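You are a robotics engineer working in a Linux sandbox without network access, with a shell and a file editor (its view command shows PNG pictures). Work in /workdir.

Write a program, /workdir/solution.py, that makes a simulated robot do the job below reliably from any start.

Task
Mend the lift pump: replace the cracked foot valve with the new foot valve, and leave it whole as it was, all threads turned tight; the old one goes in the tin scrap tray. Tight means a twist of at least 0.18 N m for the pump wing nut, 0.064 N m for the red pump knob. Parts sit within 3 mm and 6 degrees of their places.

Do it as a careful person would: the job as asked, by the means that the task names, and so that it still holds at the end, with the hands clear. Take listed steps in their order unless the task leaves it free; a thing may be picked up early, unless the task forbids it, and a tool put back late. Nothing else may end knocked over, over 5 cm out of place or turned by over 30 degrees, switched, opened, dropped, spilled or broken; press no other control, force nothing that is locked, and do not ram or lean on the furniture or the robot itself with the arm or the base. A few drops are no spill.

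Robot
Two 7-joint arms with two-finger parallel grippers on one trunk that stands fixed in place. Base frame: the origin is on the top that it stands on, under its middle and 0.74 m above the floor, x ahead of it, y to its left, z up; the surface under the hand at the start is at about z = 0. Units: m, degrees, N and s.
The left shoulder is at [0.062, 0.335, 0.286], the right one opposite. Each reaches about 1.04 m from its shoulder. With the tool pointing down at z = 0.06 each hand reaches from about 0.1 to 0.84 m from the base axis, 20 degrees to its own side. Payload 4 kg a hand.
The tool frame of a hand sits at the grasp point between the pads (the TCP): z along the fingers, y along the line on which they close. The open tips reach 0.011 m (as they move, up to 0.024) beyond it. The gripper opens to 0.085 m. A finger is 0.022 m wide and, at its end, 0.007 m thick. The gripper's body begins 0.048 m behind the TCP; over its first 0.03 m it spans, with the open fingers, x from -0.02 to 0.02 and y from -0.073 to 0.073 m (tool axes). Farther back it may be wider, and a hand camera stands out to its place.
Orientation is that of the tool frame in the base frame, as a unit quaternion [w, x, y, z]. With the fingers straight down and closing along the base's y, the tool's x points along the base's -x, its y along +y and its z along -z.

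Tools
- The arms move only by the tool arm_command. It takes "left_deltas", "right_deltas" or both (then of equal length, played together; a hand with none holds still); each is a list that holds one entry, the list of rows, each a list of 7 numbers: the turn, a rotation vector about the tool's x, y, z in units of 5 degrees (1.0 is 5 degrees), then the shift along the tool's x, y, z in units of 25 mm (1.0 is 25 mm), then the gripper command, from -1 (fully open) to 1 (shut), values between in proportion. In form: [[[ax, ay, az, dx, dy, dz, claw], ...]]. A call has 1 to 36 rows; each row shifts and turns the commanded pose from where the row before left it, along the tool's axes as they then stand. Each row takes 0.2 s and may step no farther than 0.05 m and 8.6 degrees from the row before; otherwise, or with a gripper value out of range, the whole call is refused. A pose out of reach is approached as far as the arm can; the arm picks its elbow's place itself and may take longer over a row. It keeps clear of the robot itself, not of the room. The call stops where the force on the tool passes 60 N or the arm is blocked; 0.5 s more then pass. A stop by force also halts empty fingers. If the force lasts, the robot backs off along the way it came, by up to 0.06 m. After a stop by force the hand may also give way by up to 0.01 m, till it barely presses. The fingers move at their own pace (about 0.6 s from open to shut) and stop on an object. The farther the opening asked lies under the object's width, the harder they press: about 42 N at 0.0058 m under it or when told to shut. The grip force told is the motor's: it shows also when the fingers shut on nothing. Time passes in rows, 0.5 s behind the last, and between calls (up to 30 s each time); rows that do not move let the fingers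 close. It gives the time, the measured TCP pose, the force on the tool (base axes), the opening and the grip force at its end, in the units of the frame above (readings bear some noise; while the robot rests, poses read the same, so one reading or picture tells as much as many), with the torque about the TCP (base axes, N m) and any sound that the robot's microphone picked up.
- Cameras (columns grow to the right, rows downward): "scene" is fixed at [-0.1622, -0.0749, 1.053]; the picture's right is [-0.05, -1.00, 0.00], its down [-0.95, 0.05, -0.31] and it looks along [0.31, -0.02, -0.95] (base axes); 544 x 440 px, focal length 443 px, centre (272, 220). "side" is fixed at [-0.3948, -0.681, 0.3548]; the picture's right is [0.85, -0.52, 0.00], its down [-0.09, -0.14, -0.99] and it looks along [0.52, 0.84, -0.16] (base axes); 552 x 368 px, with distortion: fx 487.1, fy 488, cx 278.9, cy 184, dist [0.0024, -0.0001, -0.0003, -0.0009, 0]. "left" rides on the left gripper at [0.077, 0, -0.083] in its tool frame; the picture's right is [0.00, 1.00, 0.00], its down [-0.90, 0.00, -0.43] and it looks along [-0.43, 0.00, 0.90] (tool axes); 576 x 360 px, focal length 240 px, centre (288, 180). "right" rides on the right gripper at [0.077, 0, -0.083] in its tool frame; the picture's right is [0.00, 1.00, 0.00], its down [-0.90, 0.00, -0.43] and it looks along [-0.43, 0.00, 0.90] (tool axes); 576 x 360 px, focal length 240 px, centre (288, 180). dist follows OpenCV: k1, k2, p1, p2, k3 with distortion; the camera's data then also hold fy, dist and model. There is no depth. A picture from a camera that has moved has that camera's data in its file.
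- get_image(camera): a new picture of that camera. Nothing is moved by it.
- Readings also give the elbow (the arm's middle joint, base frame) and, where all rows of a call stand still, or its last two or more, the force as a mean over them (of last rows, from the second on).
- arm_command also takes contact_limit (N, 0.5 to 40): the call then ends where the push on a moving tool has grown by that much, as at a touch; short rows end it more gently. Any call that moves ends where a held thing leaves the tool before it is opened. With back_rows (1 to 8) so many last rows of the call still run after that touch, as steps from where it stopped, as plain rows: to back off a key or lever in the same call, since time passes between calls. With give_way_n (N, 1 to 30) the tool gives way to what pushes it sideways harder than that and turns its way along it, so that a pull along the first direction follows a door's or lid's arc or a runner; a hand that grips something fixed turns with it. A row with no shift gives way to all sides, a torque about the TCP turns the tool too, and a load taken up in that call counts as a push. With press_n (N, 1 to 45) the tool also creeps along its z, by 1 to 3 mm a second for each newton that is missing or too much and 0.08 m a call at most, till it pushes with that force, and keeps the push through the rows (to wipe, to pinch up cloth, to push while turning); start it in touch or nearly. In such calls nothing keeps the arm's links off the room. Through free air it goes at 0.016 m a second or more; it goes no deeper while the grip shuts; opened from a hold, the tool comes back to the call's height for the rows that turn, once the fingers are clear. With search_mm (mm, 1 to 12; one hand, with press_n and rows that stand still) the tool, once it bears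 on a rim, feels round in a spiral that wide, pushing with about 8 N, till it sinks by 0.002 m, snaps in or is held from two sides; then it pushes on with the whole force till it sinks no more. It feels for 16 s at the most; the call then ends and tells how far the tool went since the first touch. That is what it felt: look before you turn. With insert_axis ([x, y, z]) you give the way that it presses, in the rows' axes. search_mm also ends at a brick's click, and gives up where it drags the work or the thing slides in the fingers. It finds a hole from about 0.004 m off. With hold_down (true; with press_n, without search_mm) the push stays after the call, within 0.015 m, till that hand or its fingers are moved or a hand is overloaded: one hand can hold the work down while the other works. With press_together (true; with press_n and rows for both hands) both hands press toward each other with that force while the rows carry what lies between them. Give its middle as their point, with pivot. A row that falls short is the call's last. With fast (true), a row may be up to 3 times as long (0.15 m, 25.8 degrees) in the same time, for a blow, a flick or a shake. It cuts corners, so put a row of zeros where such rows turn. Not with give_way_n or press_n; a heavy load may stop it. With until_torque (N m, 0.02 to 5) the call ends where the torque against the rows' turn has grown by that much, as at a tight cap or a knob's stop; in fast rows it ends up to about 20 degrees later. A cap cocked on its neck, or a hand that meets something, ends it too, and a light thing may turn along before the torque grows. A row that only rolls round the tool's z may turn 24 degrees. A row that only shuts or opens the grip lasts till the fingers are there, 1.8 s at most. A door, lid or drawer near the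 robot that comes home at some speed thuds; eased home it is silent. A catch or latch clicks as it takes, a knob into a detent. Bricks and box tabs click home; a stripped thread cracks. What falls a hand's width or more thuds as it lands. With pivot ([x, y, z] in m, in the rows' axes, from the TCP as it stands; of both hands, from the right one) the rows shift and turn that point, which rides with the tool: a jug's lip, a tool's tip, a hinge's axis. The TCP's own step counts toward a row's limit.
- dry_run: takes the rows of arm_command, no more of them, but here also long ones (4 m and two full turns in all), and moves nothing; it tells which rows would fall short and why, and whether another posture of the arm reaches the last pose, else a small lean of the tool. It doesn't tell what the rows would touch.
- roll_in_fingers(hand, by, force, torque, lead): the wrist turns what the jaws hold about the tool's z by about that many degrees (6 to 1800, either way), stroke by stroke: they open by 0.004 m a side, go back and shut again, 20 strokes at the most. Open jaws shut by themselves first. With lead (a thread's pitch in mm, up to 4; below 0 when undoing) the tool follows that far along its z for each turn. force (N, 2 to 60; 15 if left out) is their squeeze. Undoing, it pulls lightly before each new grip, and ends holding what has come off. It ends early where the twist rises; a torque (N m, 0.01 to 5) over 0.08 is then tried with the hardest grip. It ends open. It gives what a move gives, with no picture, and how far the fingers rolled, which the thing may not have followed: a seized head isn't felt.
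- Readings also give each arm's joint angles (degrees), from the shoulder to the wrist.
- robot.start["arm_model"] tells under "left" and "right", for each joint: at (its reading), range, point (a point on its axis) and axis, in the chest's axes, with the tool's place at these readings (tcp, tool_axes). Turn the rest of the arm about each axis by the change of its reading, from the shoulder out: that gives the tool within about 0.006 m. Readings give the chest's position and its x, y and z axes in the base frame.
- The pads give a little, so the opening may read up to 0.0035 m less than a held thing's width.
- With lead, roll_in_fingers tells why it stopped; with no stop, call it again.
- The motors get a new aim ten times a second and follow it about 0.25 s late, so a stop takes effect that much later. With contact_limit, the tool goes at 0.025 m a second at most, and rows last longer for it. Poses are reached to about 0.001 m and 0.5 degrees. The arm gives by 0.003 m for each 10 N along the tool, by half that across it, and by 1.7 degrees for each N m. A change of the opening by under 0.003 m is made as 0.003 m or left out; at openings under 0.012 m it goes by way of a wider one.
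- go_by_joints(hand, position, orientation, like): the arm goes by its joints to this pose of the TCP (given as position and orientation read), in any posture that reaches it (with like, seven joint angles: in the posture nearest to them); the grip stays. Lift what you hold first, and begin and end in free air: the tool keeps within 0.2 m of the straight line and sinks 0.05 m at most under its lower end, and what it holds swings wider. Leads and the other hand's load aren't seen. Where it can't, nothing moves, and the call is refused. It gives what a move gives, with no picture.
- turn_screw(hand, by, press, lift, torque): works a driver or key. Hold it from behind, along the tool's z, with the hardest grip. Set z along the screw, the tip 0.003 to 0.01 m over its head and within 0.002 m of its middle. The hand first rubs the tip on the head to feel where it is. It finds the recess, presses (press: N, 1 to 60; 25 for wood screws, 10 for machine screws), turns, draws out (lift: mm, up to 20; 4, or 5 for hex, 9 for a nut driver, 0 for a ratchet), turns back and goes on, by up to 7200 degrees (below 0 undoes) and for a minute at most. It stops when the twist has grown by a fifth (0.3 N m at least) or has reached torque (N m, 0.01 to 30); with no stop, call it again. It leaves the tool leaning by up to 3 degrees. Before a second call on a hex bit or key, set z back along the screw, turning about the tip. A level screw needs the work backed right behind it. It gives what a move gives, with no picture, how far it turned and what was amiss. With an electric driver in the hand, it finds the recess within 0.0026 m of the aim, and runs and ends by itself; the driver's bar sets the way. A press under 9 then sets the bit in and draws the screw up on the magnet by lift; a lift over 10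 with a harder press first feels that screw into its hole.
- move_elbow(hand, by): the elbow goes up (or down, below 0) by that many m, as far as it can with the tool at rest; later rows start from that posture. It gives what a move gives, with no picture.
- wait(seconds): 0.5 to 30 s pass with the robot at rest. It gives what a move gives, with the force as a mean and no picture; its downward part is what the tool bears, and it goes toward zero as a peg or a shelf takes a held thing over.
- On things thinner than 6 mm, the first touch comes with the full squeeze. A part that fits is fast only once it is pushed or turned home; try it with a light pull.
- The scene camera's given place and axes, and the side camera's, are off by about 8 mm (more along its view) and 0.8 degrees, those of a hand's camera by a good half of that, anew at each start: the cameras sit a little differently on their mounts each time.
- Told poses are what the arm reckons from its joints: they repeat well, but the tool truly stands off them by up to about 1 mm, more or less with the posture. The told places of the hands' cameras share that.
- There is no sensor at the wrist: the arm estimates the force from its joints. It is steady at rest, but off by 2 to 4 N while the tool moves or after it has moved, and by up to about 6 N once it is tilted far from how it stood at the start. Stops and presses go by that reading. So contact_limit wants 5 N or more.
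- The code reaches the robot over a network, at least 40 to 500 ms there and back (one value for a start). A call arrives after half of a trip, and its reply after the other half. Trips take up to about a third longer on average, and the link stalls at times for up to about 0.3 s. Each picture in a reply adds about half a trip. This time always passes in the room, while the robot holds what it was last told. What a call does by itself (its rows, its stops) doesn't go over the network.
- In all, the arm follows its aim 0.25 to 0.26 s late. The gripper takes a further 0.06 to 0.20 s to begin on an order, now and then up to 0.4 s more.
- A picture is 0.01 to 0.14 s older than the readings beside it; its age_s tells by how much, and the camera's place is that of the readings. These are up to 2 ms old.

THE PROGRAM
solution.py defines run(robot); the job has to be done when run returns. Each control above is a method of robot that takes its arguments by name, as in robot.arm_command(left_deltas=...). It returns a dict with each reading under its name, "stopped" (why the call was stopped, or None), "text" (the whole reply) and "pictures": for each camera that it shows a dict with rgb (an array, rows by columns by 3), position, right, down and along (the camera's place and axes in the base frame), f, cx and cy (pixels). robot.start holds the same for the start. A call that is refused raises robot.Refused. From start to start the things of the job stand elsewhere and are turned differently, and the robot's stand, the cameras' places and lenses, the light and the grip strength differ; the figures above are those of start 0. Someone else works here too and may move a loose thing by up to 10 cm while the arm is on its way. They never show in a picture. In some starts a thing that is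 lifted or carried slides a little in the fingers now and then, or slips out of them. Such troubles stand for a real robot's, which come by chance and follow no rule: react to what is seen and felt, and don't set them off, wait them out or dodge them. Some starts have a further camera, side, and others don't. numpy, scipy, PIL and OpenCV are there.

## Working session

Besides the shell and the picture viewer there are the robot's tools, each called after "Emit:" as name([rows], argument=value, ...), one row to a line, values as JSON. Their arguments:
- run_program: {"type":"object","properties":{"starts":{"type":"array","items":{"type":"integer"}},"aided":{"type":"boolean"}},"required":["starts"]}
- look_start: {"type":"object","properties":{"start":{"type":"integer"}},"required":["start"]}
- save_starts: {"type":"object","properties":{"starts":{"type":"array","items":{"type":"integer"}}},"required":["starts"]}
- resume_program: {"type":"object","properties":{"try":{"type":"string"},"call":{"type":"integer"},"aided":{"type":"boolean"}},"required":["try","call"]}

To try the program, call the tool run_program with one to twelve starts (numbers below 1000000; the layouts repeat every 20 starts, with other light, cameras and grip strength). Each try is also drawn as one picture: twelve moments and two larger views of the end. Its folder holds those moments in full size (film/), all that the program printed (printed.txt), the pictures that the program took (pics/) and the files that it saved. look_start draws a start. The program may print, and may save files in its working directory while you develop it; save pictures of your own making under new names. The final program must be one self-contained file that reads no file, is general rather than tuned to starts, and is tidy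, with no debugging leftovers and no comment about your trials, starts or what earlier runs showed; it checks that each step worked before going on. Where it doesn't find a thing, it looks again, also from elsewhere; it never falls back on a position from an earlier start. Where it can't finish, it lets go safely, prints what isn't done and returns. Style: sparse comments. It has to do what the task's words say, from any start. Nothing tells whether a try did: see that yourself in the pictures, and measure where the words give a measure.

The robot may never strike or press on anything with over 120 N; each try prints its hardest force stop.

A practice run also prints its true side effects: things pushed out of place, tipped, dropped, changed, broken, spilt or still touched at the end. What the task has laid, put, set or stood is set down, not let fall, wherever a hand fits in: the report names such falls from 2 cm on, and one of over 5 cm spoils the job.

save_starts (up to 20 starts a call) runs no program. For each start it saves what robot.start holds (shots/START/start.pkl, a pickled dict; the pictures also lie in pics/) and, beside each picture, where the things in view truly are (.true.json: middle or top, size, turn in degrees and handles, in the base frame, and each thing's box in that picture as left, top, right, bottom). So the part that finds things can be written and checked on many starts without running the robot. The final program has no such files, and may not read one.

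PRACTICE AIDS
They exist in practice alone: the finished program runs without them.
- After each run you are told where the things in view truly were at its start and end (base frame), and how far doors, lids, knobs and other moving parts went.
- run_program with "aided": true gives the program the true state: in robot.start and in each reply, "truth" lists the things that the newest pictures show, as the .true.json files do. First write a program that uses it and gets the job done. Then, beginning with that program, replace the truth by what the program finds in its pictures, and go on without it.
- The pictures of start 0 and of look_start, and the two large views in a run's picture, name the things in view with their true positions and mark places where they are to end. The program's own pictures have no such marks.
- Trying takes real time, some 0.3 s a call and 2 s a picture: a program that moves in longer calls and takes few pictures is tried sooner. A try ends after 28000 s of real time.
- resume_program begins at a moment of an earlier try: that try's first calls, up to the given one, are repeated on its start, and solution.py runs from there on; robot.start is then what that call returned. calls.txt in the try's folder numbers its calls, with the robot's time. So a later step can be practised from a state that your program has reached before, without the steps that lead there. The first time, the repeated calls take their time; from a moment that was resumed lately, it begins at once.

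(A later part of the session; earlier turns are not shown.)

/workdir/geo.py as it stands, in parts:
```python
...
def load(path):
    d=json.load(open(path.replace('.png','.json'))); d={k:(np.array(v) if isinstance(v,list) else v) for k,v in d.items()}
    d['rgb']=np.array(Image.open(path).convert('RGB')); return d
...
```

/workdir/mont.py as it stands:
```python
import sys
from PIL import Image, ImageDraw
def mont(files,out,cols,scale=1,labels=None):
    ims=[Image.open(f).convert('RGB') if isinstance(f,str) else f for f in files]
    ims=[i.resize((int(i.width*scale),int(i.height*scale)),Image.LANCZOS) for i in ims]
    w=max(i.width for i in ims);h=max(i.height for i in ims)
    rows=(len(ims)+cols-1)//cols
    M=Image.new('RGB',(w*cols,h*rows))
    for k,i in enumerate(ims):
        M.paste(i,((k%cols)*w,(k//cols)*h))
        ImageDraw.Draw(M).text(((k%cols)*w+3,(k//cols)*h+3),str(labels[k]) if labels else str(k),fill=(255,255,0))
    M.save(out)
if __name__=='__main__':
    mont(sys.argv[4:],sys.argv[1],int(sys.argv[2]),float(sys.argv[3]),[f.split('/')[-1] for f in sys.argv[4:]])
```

Emit:
resume_program(try="016_start0", call=152, aided=true)

```text
start 0: the program ran to its end; ended at 319 s after 49 calls; force stops 0; side effects: none; picture: runs/017_start0/film.png
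truly, at the start (base frame, m): new foot valve middle [0.031, -0.11, 0.011], turned -149.0 degrees; pump barrel middle [0.19, -0.045, 0.075], turned -90.0 degrees; pump plunger middle [0.21, -0.045, 0.119], turned -90.0 degrees; white rod guide middle [0.21, -0.045, 0.123], turned -90.0 degrees; pump cover middle [0.21, -0.045, 0.142], turned -90.0 degrees; pump wing nut middle [0.21, 0.011, 0.153], turned -90.0 degrees; pump wing nut middle [0.21, -0.101, 0.153], turned -90.0 degrees; red pump knob middle [0.21, -0.045, 0.195], turned -90.0 degrees; tin scrap tray top [0.3, 0.136, 0.004], turned -111.0 degrees; leaflet middle [0.575, 0.014, 0.133], turned -99.0 degrees; tin scrap tray middle [0.3, 0.136, 0.012], turned -111.0 degrees
truly, at the end (base frame, m): new foot valve middle [0.031, -0.11, 0.011], turned -149.0 degrees; pump barrel middle [0.19, -0.045, 0.075], turned -90.0 degrees; pump plunger middle [0.21, -0.045, 0.119], turned -90.0 degrees; white rod guide middle [0.21, -0.045, 0.123], turned -90.0 degrees; pump cover middle [0.21, -0.045, 0.142], turned -90.0 degrees; pump wing nut middle [0.21, 0.011, 0.153], turned -44.0 degrees; pump wing nut middle [0.21, -0.101, 0.153], turned -127.0 degrees; red pump knob middle [0.21, -0.045, 0.195], turned -90.0 degrees; tin scrap tray top [0.3, 0.136, 0.004], turned -111.0 degrees; tin scrap tray middle [0.3, 0.136, 0.012], turned -111.0 degrees; leaflet middle [0.575, 0.014, 0.133], turned -99.0 degrees
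, -0.0001, 0.2857]
chest axes: [[1.0, 0.0, 0.0], [0.0, 1.0, 0.0], [0.0, 0.0, 1.0]]
stopped in row 2 (right hand): it sank and bears again, or is held from two sides; the commanded pose is now the measured one
touch [-0.001, 0.003] t245.8 p [208.9  14.2 183.2] d [-0.1  0.2  0. ] y-45.0 g9.7 F [-0.9 -0.6  0.5] Tz 0.29 | [0.21, 0.011, 0.159] y-48.0 t0 stopped in row 1 (right hand): the force on the tool changed by as much as was asked; the commanded pose now lies on the row's line, as far along as the tool got
search t262.9 p [200.6  13.4 182.7] d [0. 0. 0.] y-48.0 g10.3 F [-0.   0.2  8.2] Tz 0.08 | [0.21, 0.011, 0.159] y-38.0 t0 the right tool went since the first touch: [-0.0084, -0.001, -0.0002]

touch [0, 0] t265.9 p [202.8  11.9 183.1] d [-7.2  0.9 -0. ] y-47.6 g8.7 F [-2.5 -0.8  1.2] Tz 0.05 | [0.21, 0.011, 0.159] y-26.0 t0 stopped in row 1 (right hand): the force on the tool changed by as much as was asked; the commanded pose now lies on the row's line, as far along as the tool got
search t280.9 p [210.5  19.2 182.9] d [0. 0. 0.] y-47.1 g9.7 F [-1.9 -1.4  8.3] Tz -0.05 | [0.21, 0.011, 0.159] y-69.0 t0 the right tool went since the first touch: [0.0076, 0.0068, -0.0001]

turned t283.6 p [216.3  16.6 182.8] d [ 5.8 -2.6  0.2] y-135.0 g9.2 F [-0.7 -4.8  9.1] Tz 0.03 | [0.21, 0.011, 0.159] y-143.0 t0 
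pull t284.4 p [215.2  17.1 183.1] d [ 4.7 -2.1 -3.5] y-134.8 g9.2 F [ 1.6 -1.7  0.2] Tz -0.03 | [0.21, 0.011, 0.159] y-141.0 t0 
left t286.8 p [213.9   9.5 207.7] d [ 4.  -1.5 -2.3] y-135.1 g29.9 F [0.4 0.1 0.2] Tz -0.09 | [0.21, 0.011, 0.159] y-139.0 t0 
down t292.5 p [188.3  25.1 179.4] d [-0.1 -0.  -0.1] y-90.0 g0.0 F [-0.6 -1.   2.6] Tz 0.15 | [0.21, 0.011, 0.159] y-139.0 t0 
a-563 t299.4 p [187.8  25.4 178.5] d [-0.6  0.3 -0. ] y-90.0 g0.0 F [-2.1 -1.   2.3] Tz 0.01 | [0.21, 0.011, 0.157] y-64.0 t0 
a-1283 t306.4 p [187.9  25.1 177. ] d [-0.5 -0.   0.4] y-90.0 g0.0 F [-3.2 -2.1  1.1] Tz 0.24 | [0.21, 0.011, 0.155] y-64.0 t0 
a-1643 t310.2 p [188.   25.1 175.8] d [-0.4 -0.1  0.3] y-90.0 g0.0 F [-2.2 -0.8  1.8] Tz 0.16 | [0.21, 0.011, 0.154] y-64.0 t0 
a-2018 t316.9 p [186.6  12.5 174.7] d [-0.2 -0.1  0.1] y-90.7 g0.0 F [-1.5  0.4  1.4] Tz 0.23 | [0.21, 0.011, 0.153] y-44.0 t0 stopped in row 25 (right hand): the force on the tool changed by as much as was asked; the commanded pose now lies on the row's line, as far along as the tool got
up t318.6 p [187.3  13.6 205. ] d [0.6 0.4 0.6] y-90.5 g0.0 F [-1.4 -0.1 -0.1] Tz 0.24 | [0.21, 0.011, 0.153] y-44.0 t0
```

```bash
cd /workdir && cut -c1-235 runs/017_start0/printed.txt | head -32; python3 mont.py v/a.png 2 1.5 runs/017_start0/pics/1*_right.png
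```

```text
pushed t214.6 p [233.9  16.5 180.9] d [ 0.4 -0.3  0.4] y-90.1 g0.0 F [-1.1 -2.8  1.9] Tz 0.1 | [0.21, 0.011, 0.159] y-130.0 t0 
grip t219.2 p [209.7  10.7 175. ] d [-0.4 -0.3 -0. ] y-135.1 g14.7 F [-1.   0.2  1.7] Tz 0.3 | [0.21, 0.011, 0.159] y-130.0 t0 
pull -125 t220.8 p [209.7  10.7 175.1] d [-0.4 -0.3 -2.9] y-124.8 g14.7 F [ 1.4  1.8 -6.8] Tz 0.12 | [0.21, 0.011, 0.159] y-120.0 t0 
pull -115 t223.0 p [209.7  10.7 175.1] d [-0.4 -0.3 -2.9] y-115.0 g14.7 F [ 0.1  0.3 -7.2] Tz -0.01 | [0.21, 0.011, 0.159] y-110.0 t0 
pull -105 t225.3 p [209.7  10.7 175.1] d [-0.3 -0.3 -2.9] y-105.2 g14.7 F [ 0.6 -0.3 -7.3] Tz 0.07 | [0.21, 0.011, 0.159] y-100.0 t0 
pull -95 t227.5 p [209.7  10.7 175.1] d [-0.3 -0.3 -2.9] y-95.3 g14.7 F [ 0.5  0.3 -6.7] Tz 0.12 | [0.21, 0.011, 0.159] y-90.0 t0 
pull -85 t229.8 p [210.1  11.  178.3] d [ 0.1 -0.   0.3] y-85.1 g14.7 F [-0.5 -0.7  0.4] Tz -0.1 | [0.21, 0.011, 0.162] y-80.0 t0 
lifted t231.6 p [209.7  10.9 195. ] d [-0.2 -0.1 -0. ] y-45.0 g14.7 F [ 0.1 -0.5  0.5] Tz -0.12 | [0.21, 0.011, 0.179] y-40.0 t0 
touch [0.002, 0.001] t233.7 p [212.   12.5 177.4] d [-0.   0.6  0. ] y-44.9 g14.7 F [-0.8 -0.2  2.6] Tz 0.02 | [0.212, 0.013, 0.161] y-40.0 t0 stopped in row 1 (right hand): the force on the tool changed by as much as was asked; the co
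search t242.9 p [209.5  11.5 174.7] d [0. 0. 0.] y-45.0 g14.0 F [-0.8 -1.3  8.4] Tz 0.13 | [0.21, 0.011, 0.159] y-24.0 t0 the right tool went since the first touch: [-0.0024, -0.001, -0.0027] stopped in row 2 (right hand): it sank and 
ght_elbow: [0.1639, -0.226, 0.68]
right joints allow a turn about the tool's z of: [290.0, -180.0]
the right tool went since the first touch: [-0.0024, -0.001, -0.0027]
chest position: [0.0001, -0.0001, 0.2857]
chest axes: [[1.0, 0.0, 0.0], [0.0, 1.0, 0.0], [0.0, 0.0, 1.0]]
stopped in row 2 (right hand): it sank and bears again, or is held from two sides; the commanded pose is now the measured one
touch [-0.001, 0.003] t245.8 p [208.9  14.2 183.2] d [-0.1  0.2  0. ] y-45.0 g9.7 F [-0.9 -0.6  0.5] Tz 0.29 | [0.21, 0.011, 0.159] y-48.0 t0 stopped in row 1 (right hand): the force on the tool changed by as much as was asked; the com
search t262.9 p [200.6  13.4 182.7] d [0. 0. 0.] y-48.0 g10.3 F [-0.   0.2  8.2] Tz 0.08 | [0.21, 0.011, 0.159] y-38.0 t0 the right tool went since the first touch: [-0.0084, -0.001, -0.0002]

touch [0, 0] t265.9 p [202.8  11.9 183.1] d [-7.2  0.9 -0. ] y-47.6 g8.7 F [-2.5 -0.8  1.2] Tz 0.05 | [0.21, 0.011, 0.159] y-26.0 t0 stopped in row 1 (right hand): the force on the tool changed by as much as was asked; the commanded po
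search t280.9 p [210.5  19.2 182.9] d [0. 0. 0.] y-47.1 g9.7 F [-1.9 -1.4  8.3] Tz -0.05 | [0.21, 0.011, 0.159] y-69.0 t0 the right tool went since the first touch: [0.0076, 0.0068, -0.0001]

turned t283.6 p [216.3  16.6 182.8] d [ 5.8 -2.6  0.2] y-135.0 g9.2 F [-0.7 -4.8  9.1] Tz 0.03 | [0.21, 0.011, 0.159] y-143.0 t0 
pull t284.4 p [215.2  17.1 183.1] d [ 4.7 -2.1 -3.5] y-134.8 g9.2 F [ 1.6 -1.7  0.2] Tz -0.03 | [0.21, 0.011, 0.159] y-141.0 t0 
left t286.8 p [213.9   9.5 207.7] d [ 4.  -1.5 -2.3] y-135.1 g29.9 F [0.4 0.1 0.2] Tz -0.09 | [0.21, 0.011, 0.159] y-139.0 t0 
down t292.5 p [188.3  25.1 179.4] d [-0.1 -0.  -0.1] y-90.0 g0.0 F [-0.6 -1.   2.6] Tz 0.15 | [0.21, 0.011, 0.159] y-139.0 t0 
a-563 t299.4 p [187.8  25.4 178.5] d [-0.6  0.3 -0. ] y-90.0 g0.0 F [-2.1 -1.   2.3] Tz 0.01 | [0.21, 0.011, 0.157] y-64.0 t0 
a-1283 t306.4 p [187.9  25.1 177. ] d [-0.5 -0.   0.4] y-90.0 g0.0 F [-3.2 -2.1  1.1] Tz 0.24 | [0.21, 0.011, 0.155] y-64.0 t0 
a-1643 t310.2 p [188.   25.1 175.8] d [-0.4 -0.1  0.3] y-90.0 g0.0 F [-2.2 -0.8  1.8] Tz 0.16 | [0.21, 0.011, 0.154] y-64.0 t0 
a-2018 t316.9 p [186.6  12.5 174.7] d [-0.2 -0.1  0.1] y-90.7 g0.0 F [-1.5  0.4  1.4] Tz 0.23 | [0.21, 0.011, 0.153] y-44.0 t0 stopped in row 25 (right hand): the force on the tool changed by as much as was asked; the commanded pose no
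up t318.6 p [187.3  13.6 205. ] d [0.6 0.4 0.6] y-90.5 g0.0 F [-1.4 -0.1 -0.1] Tz 0.24 | [0.21, 0.011, 0.153] y-44.0 t0 Traceback (most recent call last):
  File "/workdir/mont.py", line 14, in <module>
    mont(sys.argv[4:],sys.argv[1],int(sys.argv[2]),float(sys.argv[3]),[f.split('/')[-1] for f in sys.argv[4:]])
    ~~~~^^^^^^^^^^^^^^^^^^^^^^^^^^^^^^^^^^^^^^^^^^^^^^^^^^^^^^^^^^^^^^^^^^^^^^^^^^^^^^^^^^^^^^^^^^^^^^^^^^^^^^^
  File "/workdir/mont.py", line 4, in mont
    ims=[Image.open(f).convert('RGB') if isinstance(f,str) else f for f in files]
         ~~~~~~~~~~^^^
    fp = builtins.open(filename, "rb")
FileNotFoundError: [Errno 2] No such file or directory: 'runs/017_start0/pics/1*_right.png'
```

View /workdir/v/a.png

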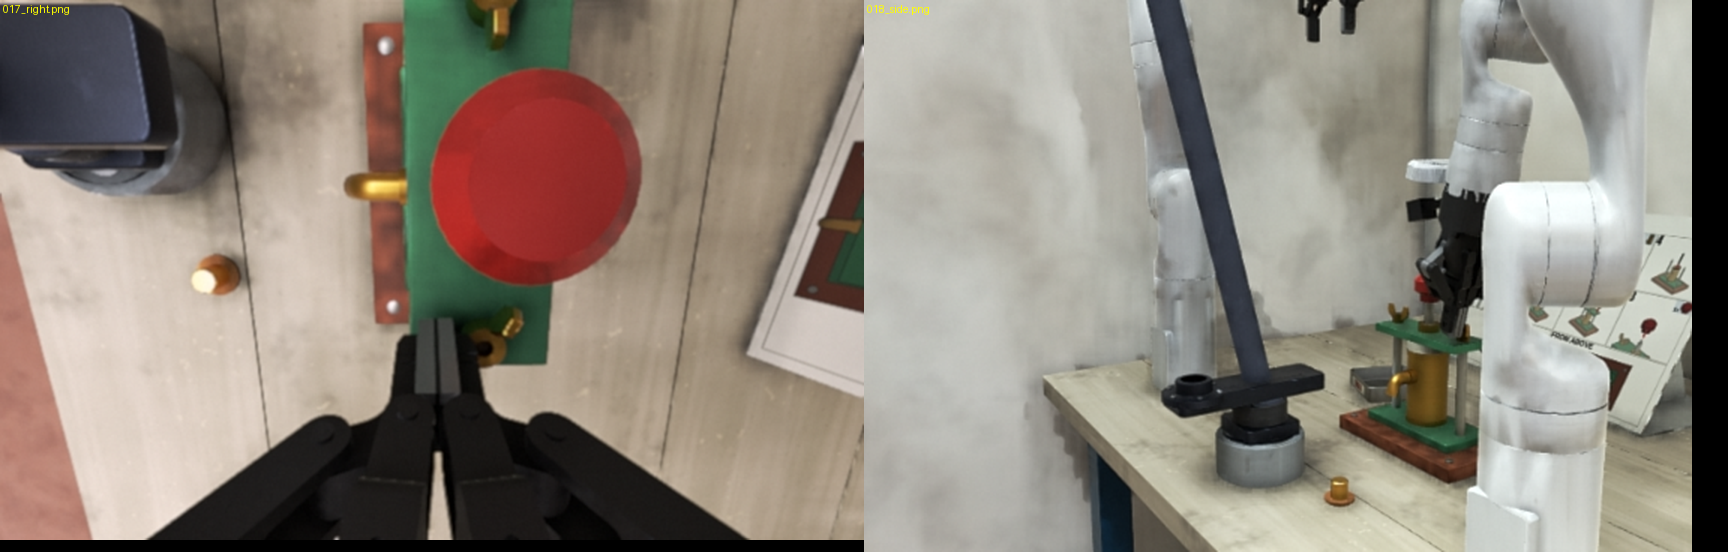

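```bash
cd /workdir && python3 - <<'E'
import pickle, numpy as np
from mont import mont
mont(['shots/%d/pics/000_scene.png'%s for s in range(20)],'v/a.png',5,0.72)
for s in range(20):
    d=pickle.load(open('shots/%d/start.pkl'%s,'rb'))
    print(s,{k:(round(v['f'],1),v['rgb'].shape[:2],'dist' in v) for k,v in d['pictures'].items()}, np.round(d['pictures']['scene']['position'],2), d['left_position'], d['right_position'])
E
```

```text
0 {'scene': (442.6, (440, 544), False), 'right': (240.5, (360, 576), False), 'left': (240.5, (360, 576), False), 'side': (487.1, (368, 552), True)} [-0.16 -0.07  1.05] [0.3655, 0.0881, 0.3555] [0.3289, -0.1823, 0.4074]
1 {'scene': (471.3, (440, 544), False), 'right': (240.5, (360, 576), False), 'left': (240.5, (360, 576), False), 'side': (481.5, (368, 552), True)} [0.08 0.02 1.03] [0.4649, 0.2817, 0.3456] [0.3731, -0.0529, 0.3626]
2 {'scene': (482.5, (440, 544), False), 'right': (240.5, (360, 576), False), 'left': (240.5, (360, 576), False), 'side': (395.6, (368, 552), True)} [-0.02 -0.01  1.07] [0.3655, 0.089, 0.3653] [0.3109, -0.2127, 0.4046]
3 {'scene': (522.6, (440, 544), False), 'right': (240.5, (360, 576), False), 'left': (240.5, (360, 576), False), 'side': (444.3, (368, 552), True)} [0.75 0.28 1.04] [0.3953, 0.3731, 0.4134] [0.3758, -0.0147, 0.3192]
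4 {'scene': (553.7, (440, 544), False), 'right': (240.5, (360, 576), False), 'left': (240.5, (360, 576), False), 'side': (497.4, (368, 552), True)} [-0.02  0.08  1.07] [0.4372, 0.4489, 0.352] [0.3768, -0.0022, 0.3196]
5 {'scene': (486.0, (440, 544), False), 'right': (240.5, (360, 576), False), 'left': (240.5, (360, 576), False), 'side': (447.5, (368, 552), True)} [-0.01  0.12  1.04] [0.4055, 0.2172, 0.3822] [0.3583, -0.1152, 0.3993]
6 {'scene': (460.8, (440, 544), False), 'right': (240.5, (360, 576), False), 'left': (240.5, (360, 576), False), 'side': (497.4, (368, 552), True)} [-0.    0.02  1.1 ] [0.3329, 0.1747, 0.4197] [0.3606, -0.1075, 0.4221]
7 {'scene': (604.4, (440, 544), False), 'right': (240.5, (360, 576), False), 'left': (240.5, (360, 576), False), 'side': (497.4, (368, 552), True)} [0.51 0.45 1.39] [0.3598, 0.2861, 0.4046] [0.4554, -0.0648, 0.3858]
8 {'scene': (531.7, (440, 544), False), 'right': (240.5, (360, 576), False), 'left': (240.5, (360, 576), False), 'side': (497.4, (368, 552), True)} [-0.1   0.07  1.06] [0.4173, 0.5148, 0.3782] [0.4601, 0.002, 0.378]
9 {'scene': (604.4, (440, 544), False), 'right': (240.5, (360, 576), False), 'left': (240.5, (360, 576), False), 'side': (497.4, (368, 552), True)} [-0.1   0.14  1.35] [0.3546, 0.1258, 0.3725] [0.3424, -0.1554, 0.3998]
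10 {'scene': (604.4, (440, 544), False), 'right': (240.5, (360, 576), False), 'left': (240.5, (360, 576), False), 'side': (497.4, (368, 552), True)} [0.36 0.46 1.37] [0.414, 0.3517, 0.404] [0.4582, -0.0363, 0.3962]
11 {'scene': (604.4, (440, 544), False), 'right': (240.5, (360, 576), False), 'left': (240.5, (360, 576), False), 'side': (497.4, (368, 552), True)} [-0.16 -0.04  1.36] [0.3512, 0.1345, 0.4366] [0.41, -0.2101, 0.3903]
12 {'scene': (396.0, (440, 544), False), 'right': (240.5, (360, 576), False), 'left': (240.5, (360, 576), False), 'side': (497.4, (368, 552), True)} [0.05 0.01 1.03] [0.367, 0.0822, 0.4116] [0.4269, -0.171, 0.3647]
13 {'scene': (587.3, (440, 544), False), 'right': (240.5, (360, 576), False), 'left': (240.5, (360, 576), False), 'side': (403.8, (368, 552), True)} [-0.01 -0.06  1.06] [0.3111, 0.2115, 0.4377] [0.3654, -0.0873, 0.3632]
14 {'scene': (604.4, (440, 544), False), 'right': (240.5, (360, 576), False), 'left': (240.5, (360, 576), False), 'side': (391.4, (368, 552), True)} [-0.18  0.03  1.37] [0.3481, 0.1408, 0.4119] [0.3547, -0.1267, 0.4427]
15 {'scene': (478.1, (440, 544), False), 'right': (240.5, (360, 576), False), 'left': (240.5, (360, 576), False), 'side': (448.5, (368, 552), True)} [-0.07 -0.02  1.08] [0.3035, 0.2222, 0.4477] [0.3742, -0.0389, 0.4105]
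16 {'scene': (444.9, (440, 544), False), 'right': (240.5, (360, 576), False), 'left': (240.5, (360, 576), False), 'side': (447.2, (368, 552), True)} [0.03 0.03 1.07] [0.4192, 0.346, 0.3744] [0.4543, -0.0708, 0.4102]
17 {'scene': (523.3, (440, 544), False), 'right': (240.5, (360, 576), False), 'left': (240.5, (360, 576), False), 'side': (461.6, (368, 552), True)} [-0.    0.11  1.12] [0.4602, 0.4252, 0.3736] [0.3753, -0.0341, 0.4024]
18 {'scene': (578.9, (440, 544), False), 'right': (240.5, (360, 576), False), 'left': (240.5, (360, 576), False), 'side': (497.4, (368, 552), True)} [-0.07  0.15  0.98] [0.3092, 0.2135, 0.4215] [0.3595, -0.1106, 0.356]
19 {'scene': (528.5, (440, 544), False), 'right': (240.5, (360, 576), False), 'left': (240.5, (360, 576), False), 'side': (470.2, (368, 552), True)} [0.1  0.04 1.03] [0.3726, 0.2698, 0.3652] [0.4555, -0.0658, 0.38]
```

View /workdir/v/a.png

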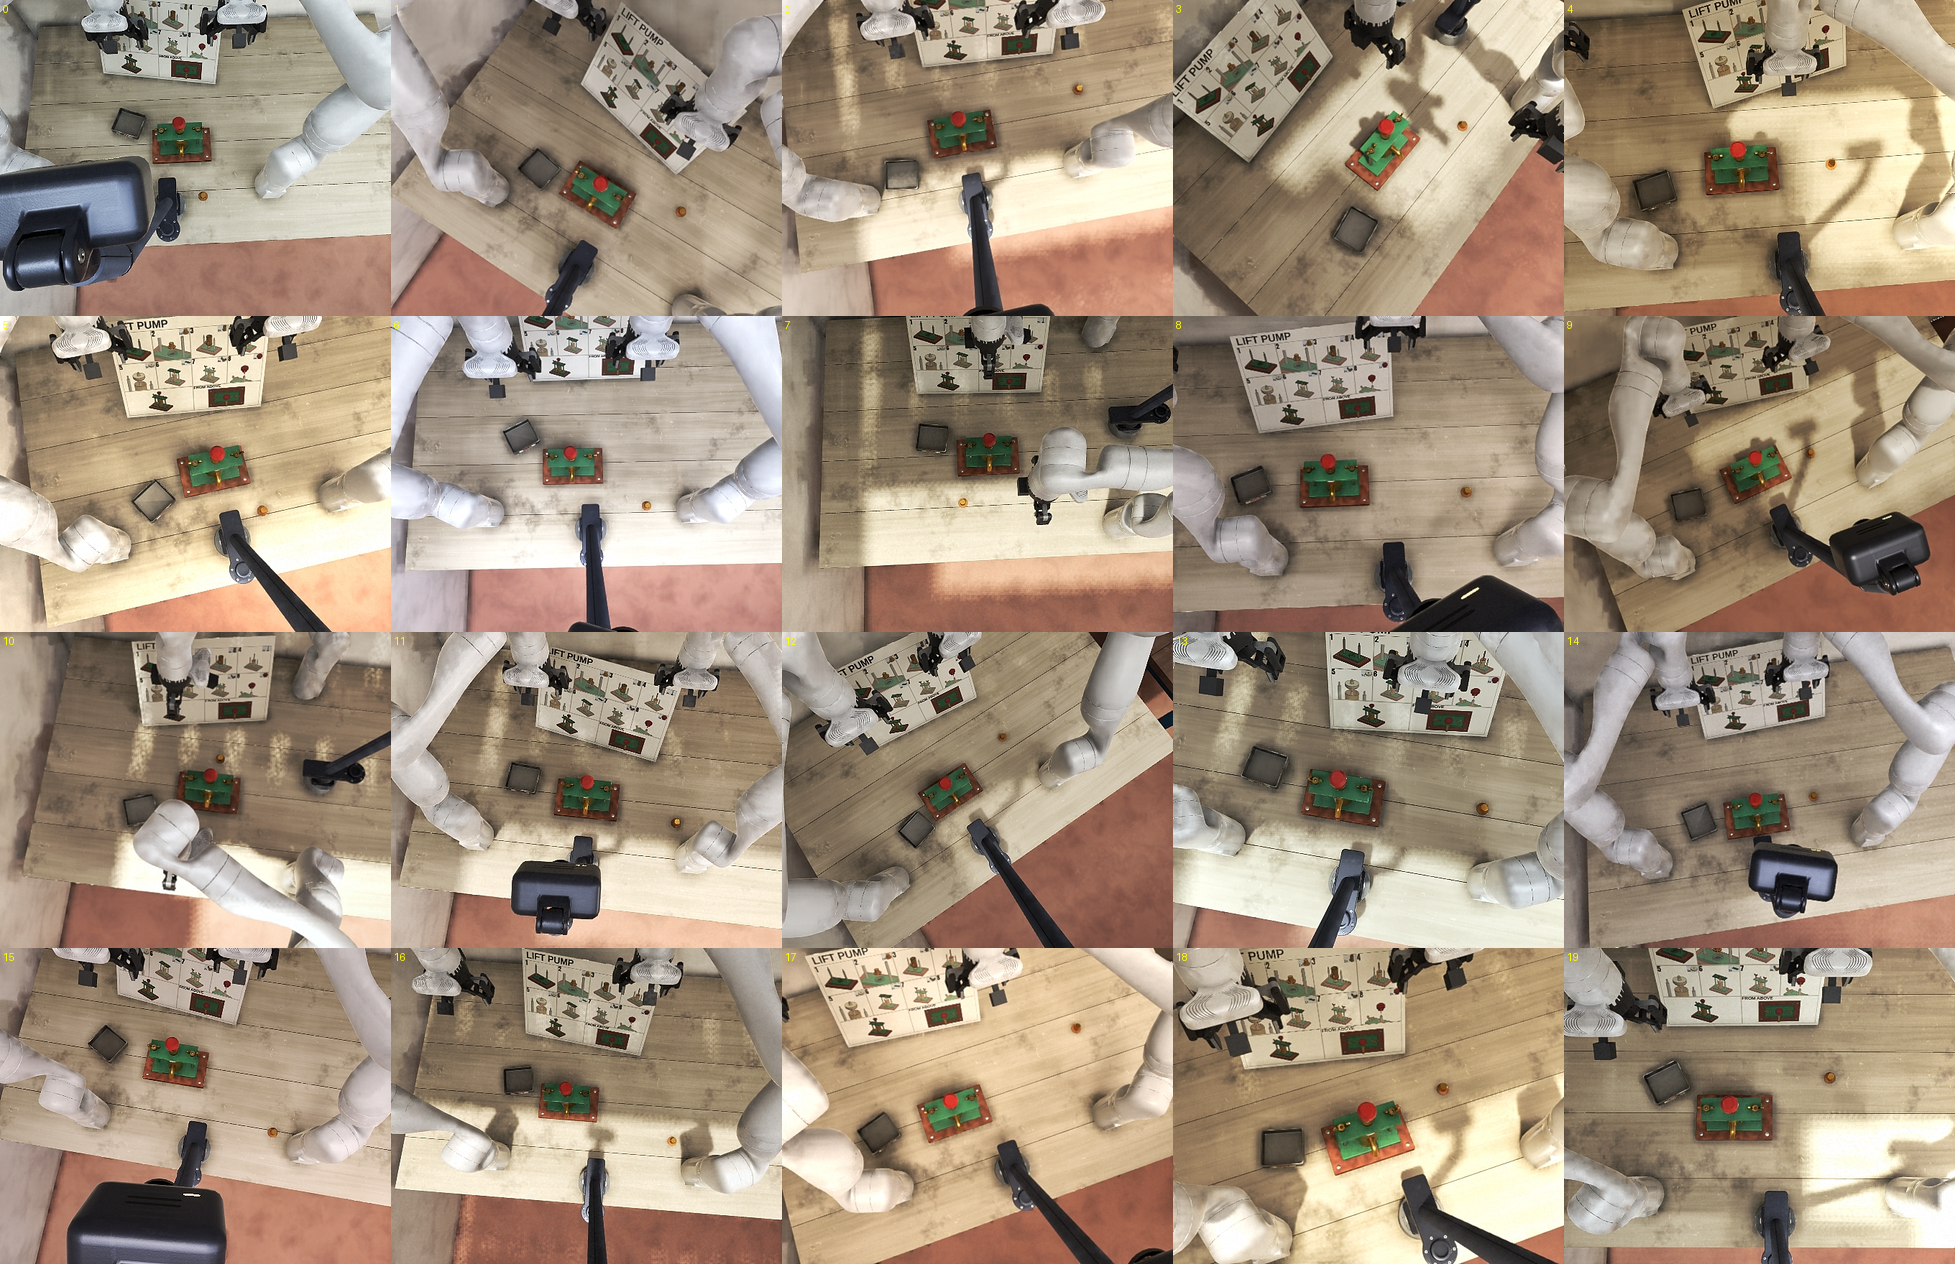

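```bash
cd /workdir && cat > lay.py <<'E'
import json, numpy as np
def layout(s):
    T={}
    for cam in ('scene','side','left','right'):
        for o in json.load(open('shots/%d/pics/000_%s.true.json'%(s,cam)))['things']:
            if 'centre' in o: T.setdefault(o['name'],o)
    return T
if __name__=='__main__':
  for s in range(20):
    T=layout(s)
    f=lambda n:(tuple(T[n]['centre'][:2])+(T[n]['yaw'],)) if n in T else None
    d=lambda n:tuple(round(float(np.hypot(T[n]['centre'][0]-.062,T[n]['centre'][1]-y)),2) for y in(.335,-.335)) if n in T else None
    print(s,'pump',f('pump cover'),d('pump cover'),'tray',f('tin scrap tray'),d('tin scrap tray'),'valve',f('new foot valve')[:2],d('new foot valve'),'leaf',f('leaflet'))
E
python3 lay.py; python3 - <<'E'
import pickle,numpy as np
d=pickle.load(open('/workdir/shots/0/start.pkl','rb'))
print(d.keys()); 
import pprint; pprint.pprint(d['arm_model']['right'],width=200)
E
```

```text
0 pump (0.21, -0.045, -90.0) (0.41, 0.33) tray (0.3, 0.136, -111.0) (0.31, 0.53) valve (0.031, -0.11) (0.45, 0.23) leaf (0.575, 0.014, -99.0)
1 pump (0.21, 0.055, -90.0) (0.32, 0.42) tray (0.182, 0.245, -101.0) (0.15, 0.59) valve (0.295, -0.184) (0.57, 0.28) leaf (0.532, 0.06, -105.0)
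2 pump (0.21, 0.005, -90.0) (0.36, 0.37) tray None None valve (0.287, -0.381) (0.75, 0.23) leaf (0.529, -0.124, -94.0)
3 pump (0.455, 0.09, -180.0) (0.46, 0.58) tray None None valve (0.241, 0.221) (0.21, 0.58) leaf (0.525, -0.305, -174.0)
4 pump (0.26, 0.105, -90.0) (0.3, 0.48) tray (0.222, 0.343, -75.0) (0.16, 0.7) valve (0.261, -0.146) (0.52, 0.27) leaf (0.602, -0.002, -75.0)
5 pump (0.21, 0.005, -90.0) (0.36, 0.37) tray (0.16, 0.197, -58.0) (0.17, 0.54) valve (0.063, -0.11) (0.45, 0.23) leaf (0.505, 0.006, -97.0)
6 pump (0.21, 0.055, -90.0) (0.32, 0.42) tray (0.315, 0.228, -63.0) (0.27, 0.62) valve (0.073, -0.187) (0.52, 0.15) leaf (0.62, -0.005, -89.0)
7 pump (0.455, 0.09, -180.0) (0.46, 0.58) tray (0.634, 0.019, 171.0) (0.65, 0.67) valve (0.543, 0.237) (0.49, 0.75) leaf (0.47, -0.231, 178.0)
8 pump (0.26, 0.155, -90.0) (0.27, 0.53) tray (0.271, 0.398, -69.0) (0.22, 0.76) valve (0.23, -0.228) (0.59, 0.2) leaf (0.561, 0.188, -84.0)
9 pump (0.21, 0.005, -90.0) (0.36, 0.37) tray (0.209, 0.237, -102.0) (0.18, 0.59) valve (0.199, -0.187) (0.54, 0.2) leaf (0.542, -0.1, -102.0)
10 pump (0.355, 0.09, -180.0) (0.38, 0.52) tray None None valve (0.328, -0.032) (0.45, 0.4) leaf (0.409, -0.248, -170.0)
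11 pump (0.21, 0.005, -90.0) (0.36, 0.37) tray (0.259, 0.219, -95.0) (0.23, 0.59) valve (0.166, -0.283) (0.63, 0.12) leaf (0.5, -0.019, -102.0)
12 pump (0.21, 0.005, -90.0) (0.36, 0.37) tray None None valve (0.275, -0.266) (0.64, 0.22) leaf (0.572, -0.074, -96.0)
13 pump (0.21, 0.055, -90.0) (0.32, 0.42) tray (0.255, 0.273, -98.0) (0.2, 0.64) valve (0.243, -0.303) (0.66, 0.18) leaf (0.512, -0.072, -84.0)
14 pump (0.16, 0.005, -90.0) (0.34, 0.35) tray (0.17, 0.187, 14.0) (0.18, 0.53) valve (0.2, -0.189) (0.54, 0.2) leaf (0.563, -0.067, -87.0)
15 pump (0.26, 0.105, -90.0) (0.3, 0.48) tray None None valve (0.095, -0.236) (0.57, 0.1) leaf (0.554, 0.13, -96.0)
16 pump (0.26, 0.105, -90.0) (0.3, 0.48) tray (0.325, 0.286, -80.0) (0.27, 0.67) valve (0.156, -0.254) (0.6, 0.12) leaf (0.574, 0.063, -97.0)
17 pump (0.21, 0.105, -90.0) (0.27, 0.46) tray (0.227, 0.334, -73.0) (0.17, 0.69) valve (0.344, -0.344) (0.74, 0.28) leaf (0.586, 0.13, -97.0)
18 pump (0.21, 0.055, -90.0) (0.32, 0.42) tray (0.252, 0.253, -104.0) (0.21, 0.62) valve (0.277, -0.169) (0.55, 0.27) leaf (0.541, 0.072, -102.0)
19 pump (0.26, 0.105, -90.0) (0.3, 0.48) tray (0.353, 0.287, -62.0) (0.29, 0.69) valve (0.37, -0.152) (0.58, 0.36) leaf (0.615, 0.088, -89.0)
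dict_keys(['stopped', 'text', 'time_s', 'left_position', 'left_orientation', 'left_wrist_force', 'left_ft_torque', 'left_finger_gap', 'left_grasp_force', 'left_joint angles', 'left_elbow', 'right_position', 'right_orientation', 'right_wrist_force', 'right_ft_torque', 'right_finger_gap', 'right_grasp_force', 'right_joint angles', 'right_elbow', 'chest position', 'chest axes', 'pictures', 'arm_model'])
{'at': [27.48, -0.98, -1.0, 89.09, -0.03, 91.91, 151.52],
 'axis': [[0.0, 0.0, 1.0], [-0.4614, 0.8872, 0.0], [0.0151, 0.0079, -0.9999], [-0.4769, 0.879, -0.0003], [-0.8785, -0.4766, -0.033], [-0.4769, 0.879, 0.0003], [0.0005, -0.0001, 1.0]],
 'point': [[0.06, -0.33, -0.1283], [0.0625, -0.3348, 0.0], [0.0622, -0.3421, 0.2104], [0.056, -0.3381, 0.4207], [0.2361, -0.2332, 0.4276], [0.3291, -0.1825, 0.4311], [0.3289, -0.1824, 0.2636]],
 'range': [[-175.0, 175.0], [-126.0, 126.0], [-175.0, 175.0], [2.0, 145.0], [-175.0, 175.0], [-117.0, 117.0], [-175.0, 175.0]],
 'slides': [False, False, False, False, False, False, False],
 'tcp': [0.3288, -0.1824, 0.1216],
 'tool_axes': [[-1.0, -0.0001, 0.0005], [-0.0001, 1.0, 0.0001], [-0.0005, 0.0001, -1.0]]}
```

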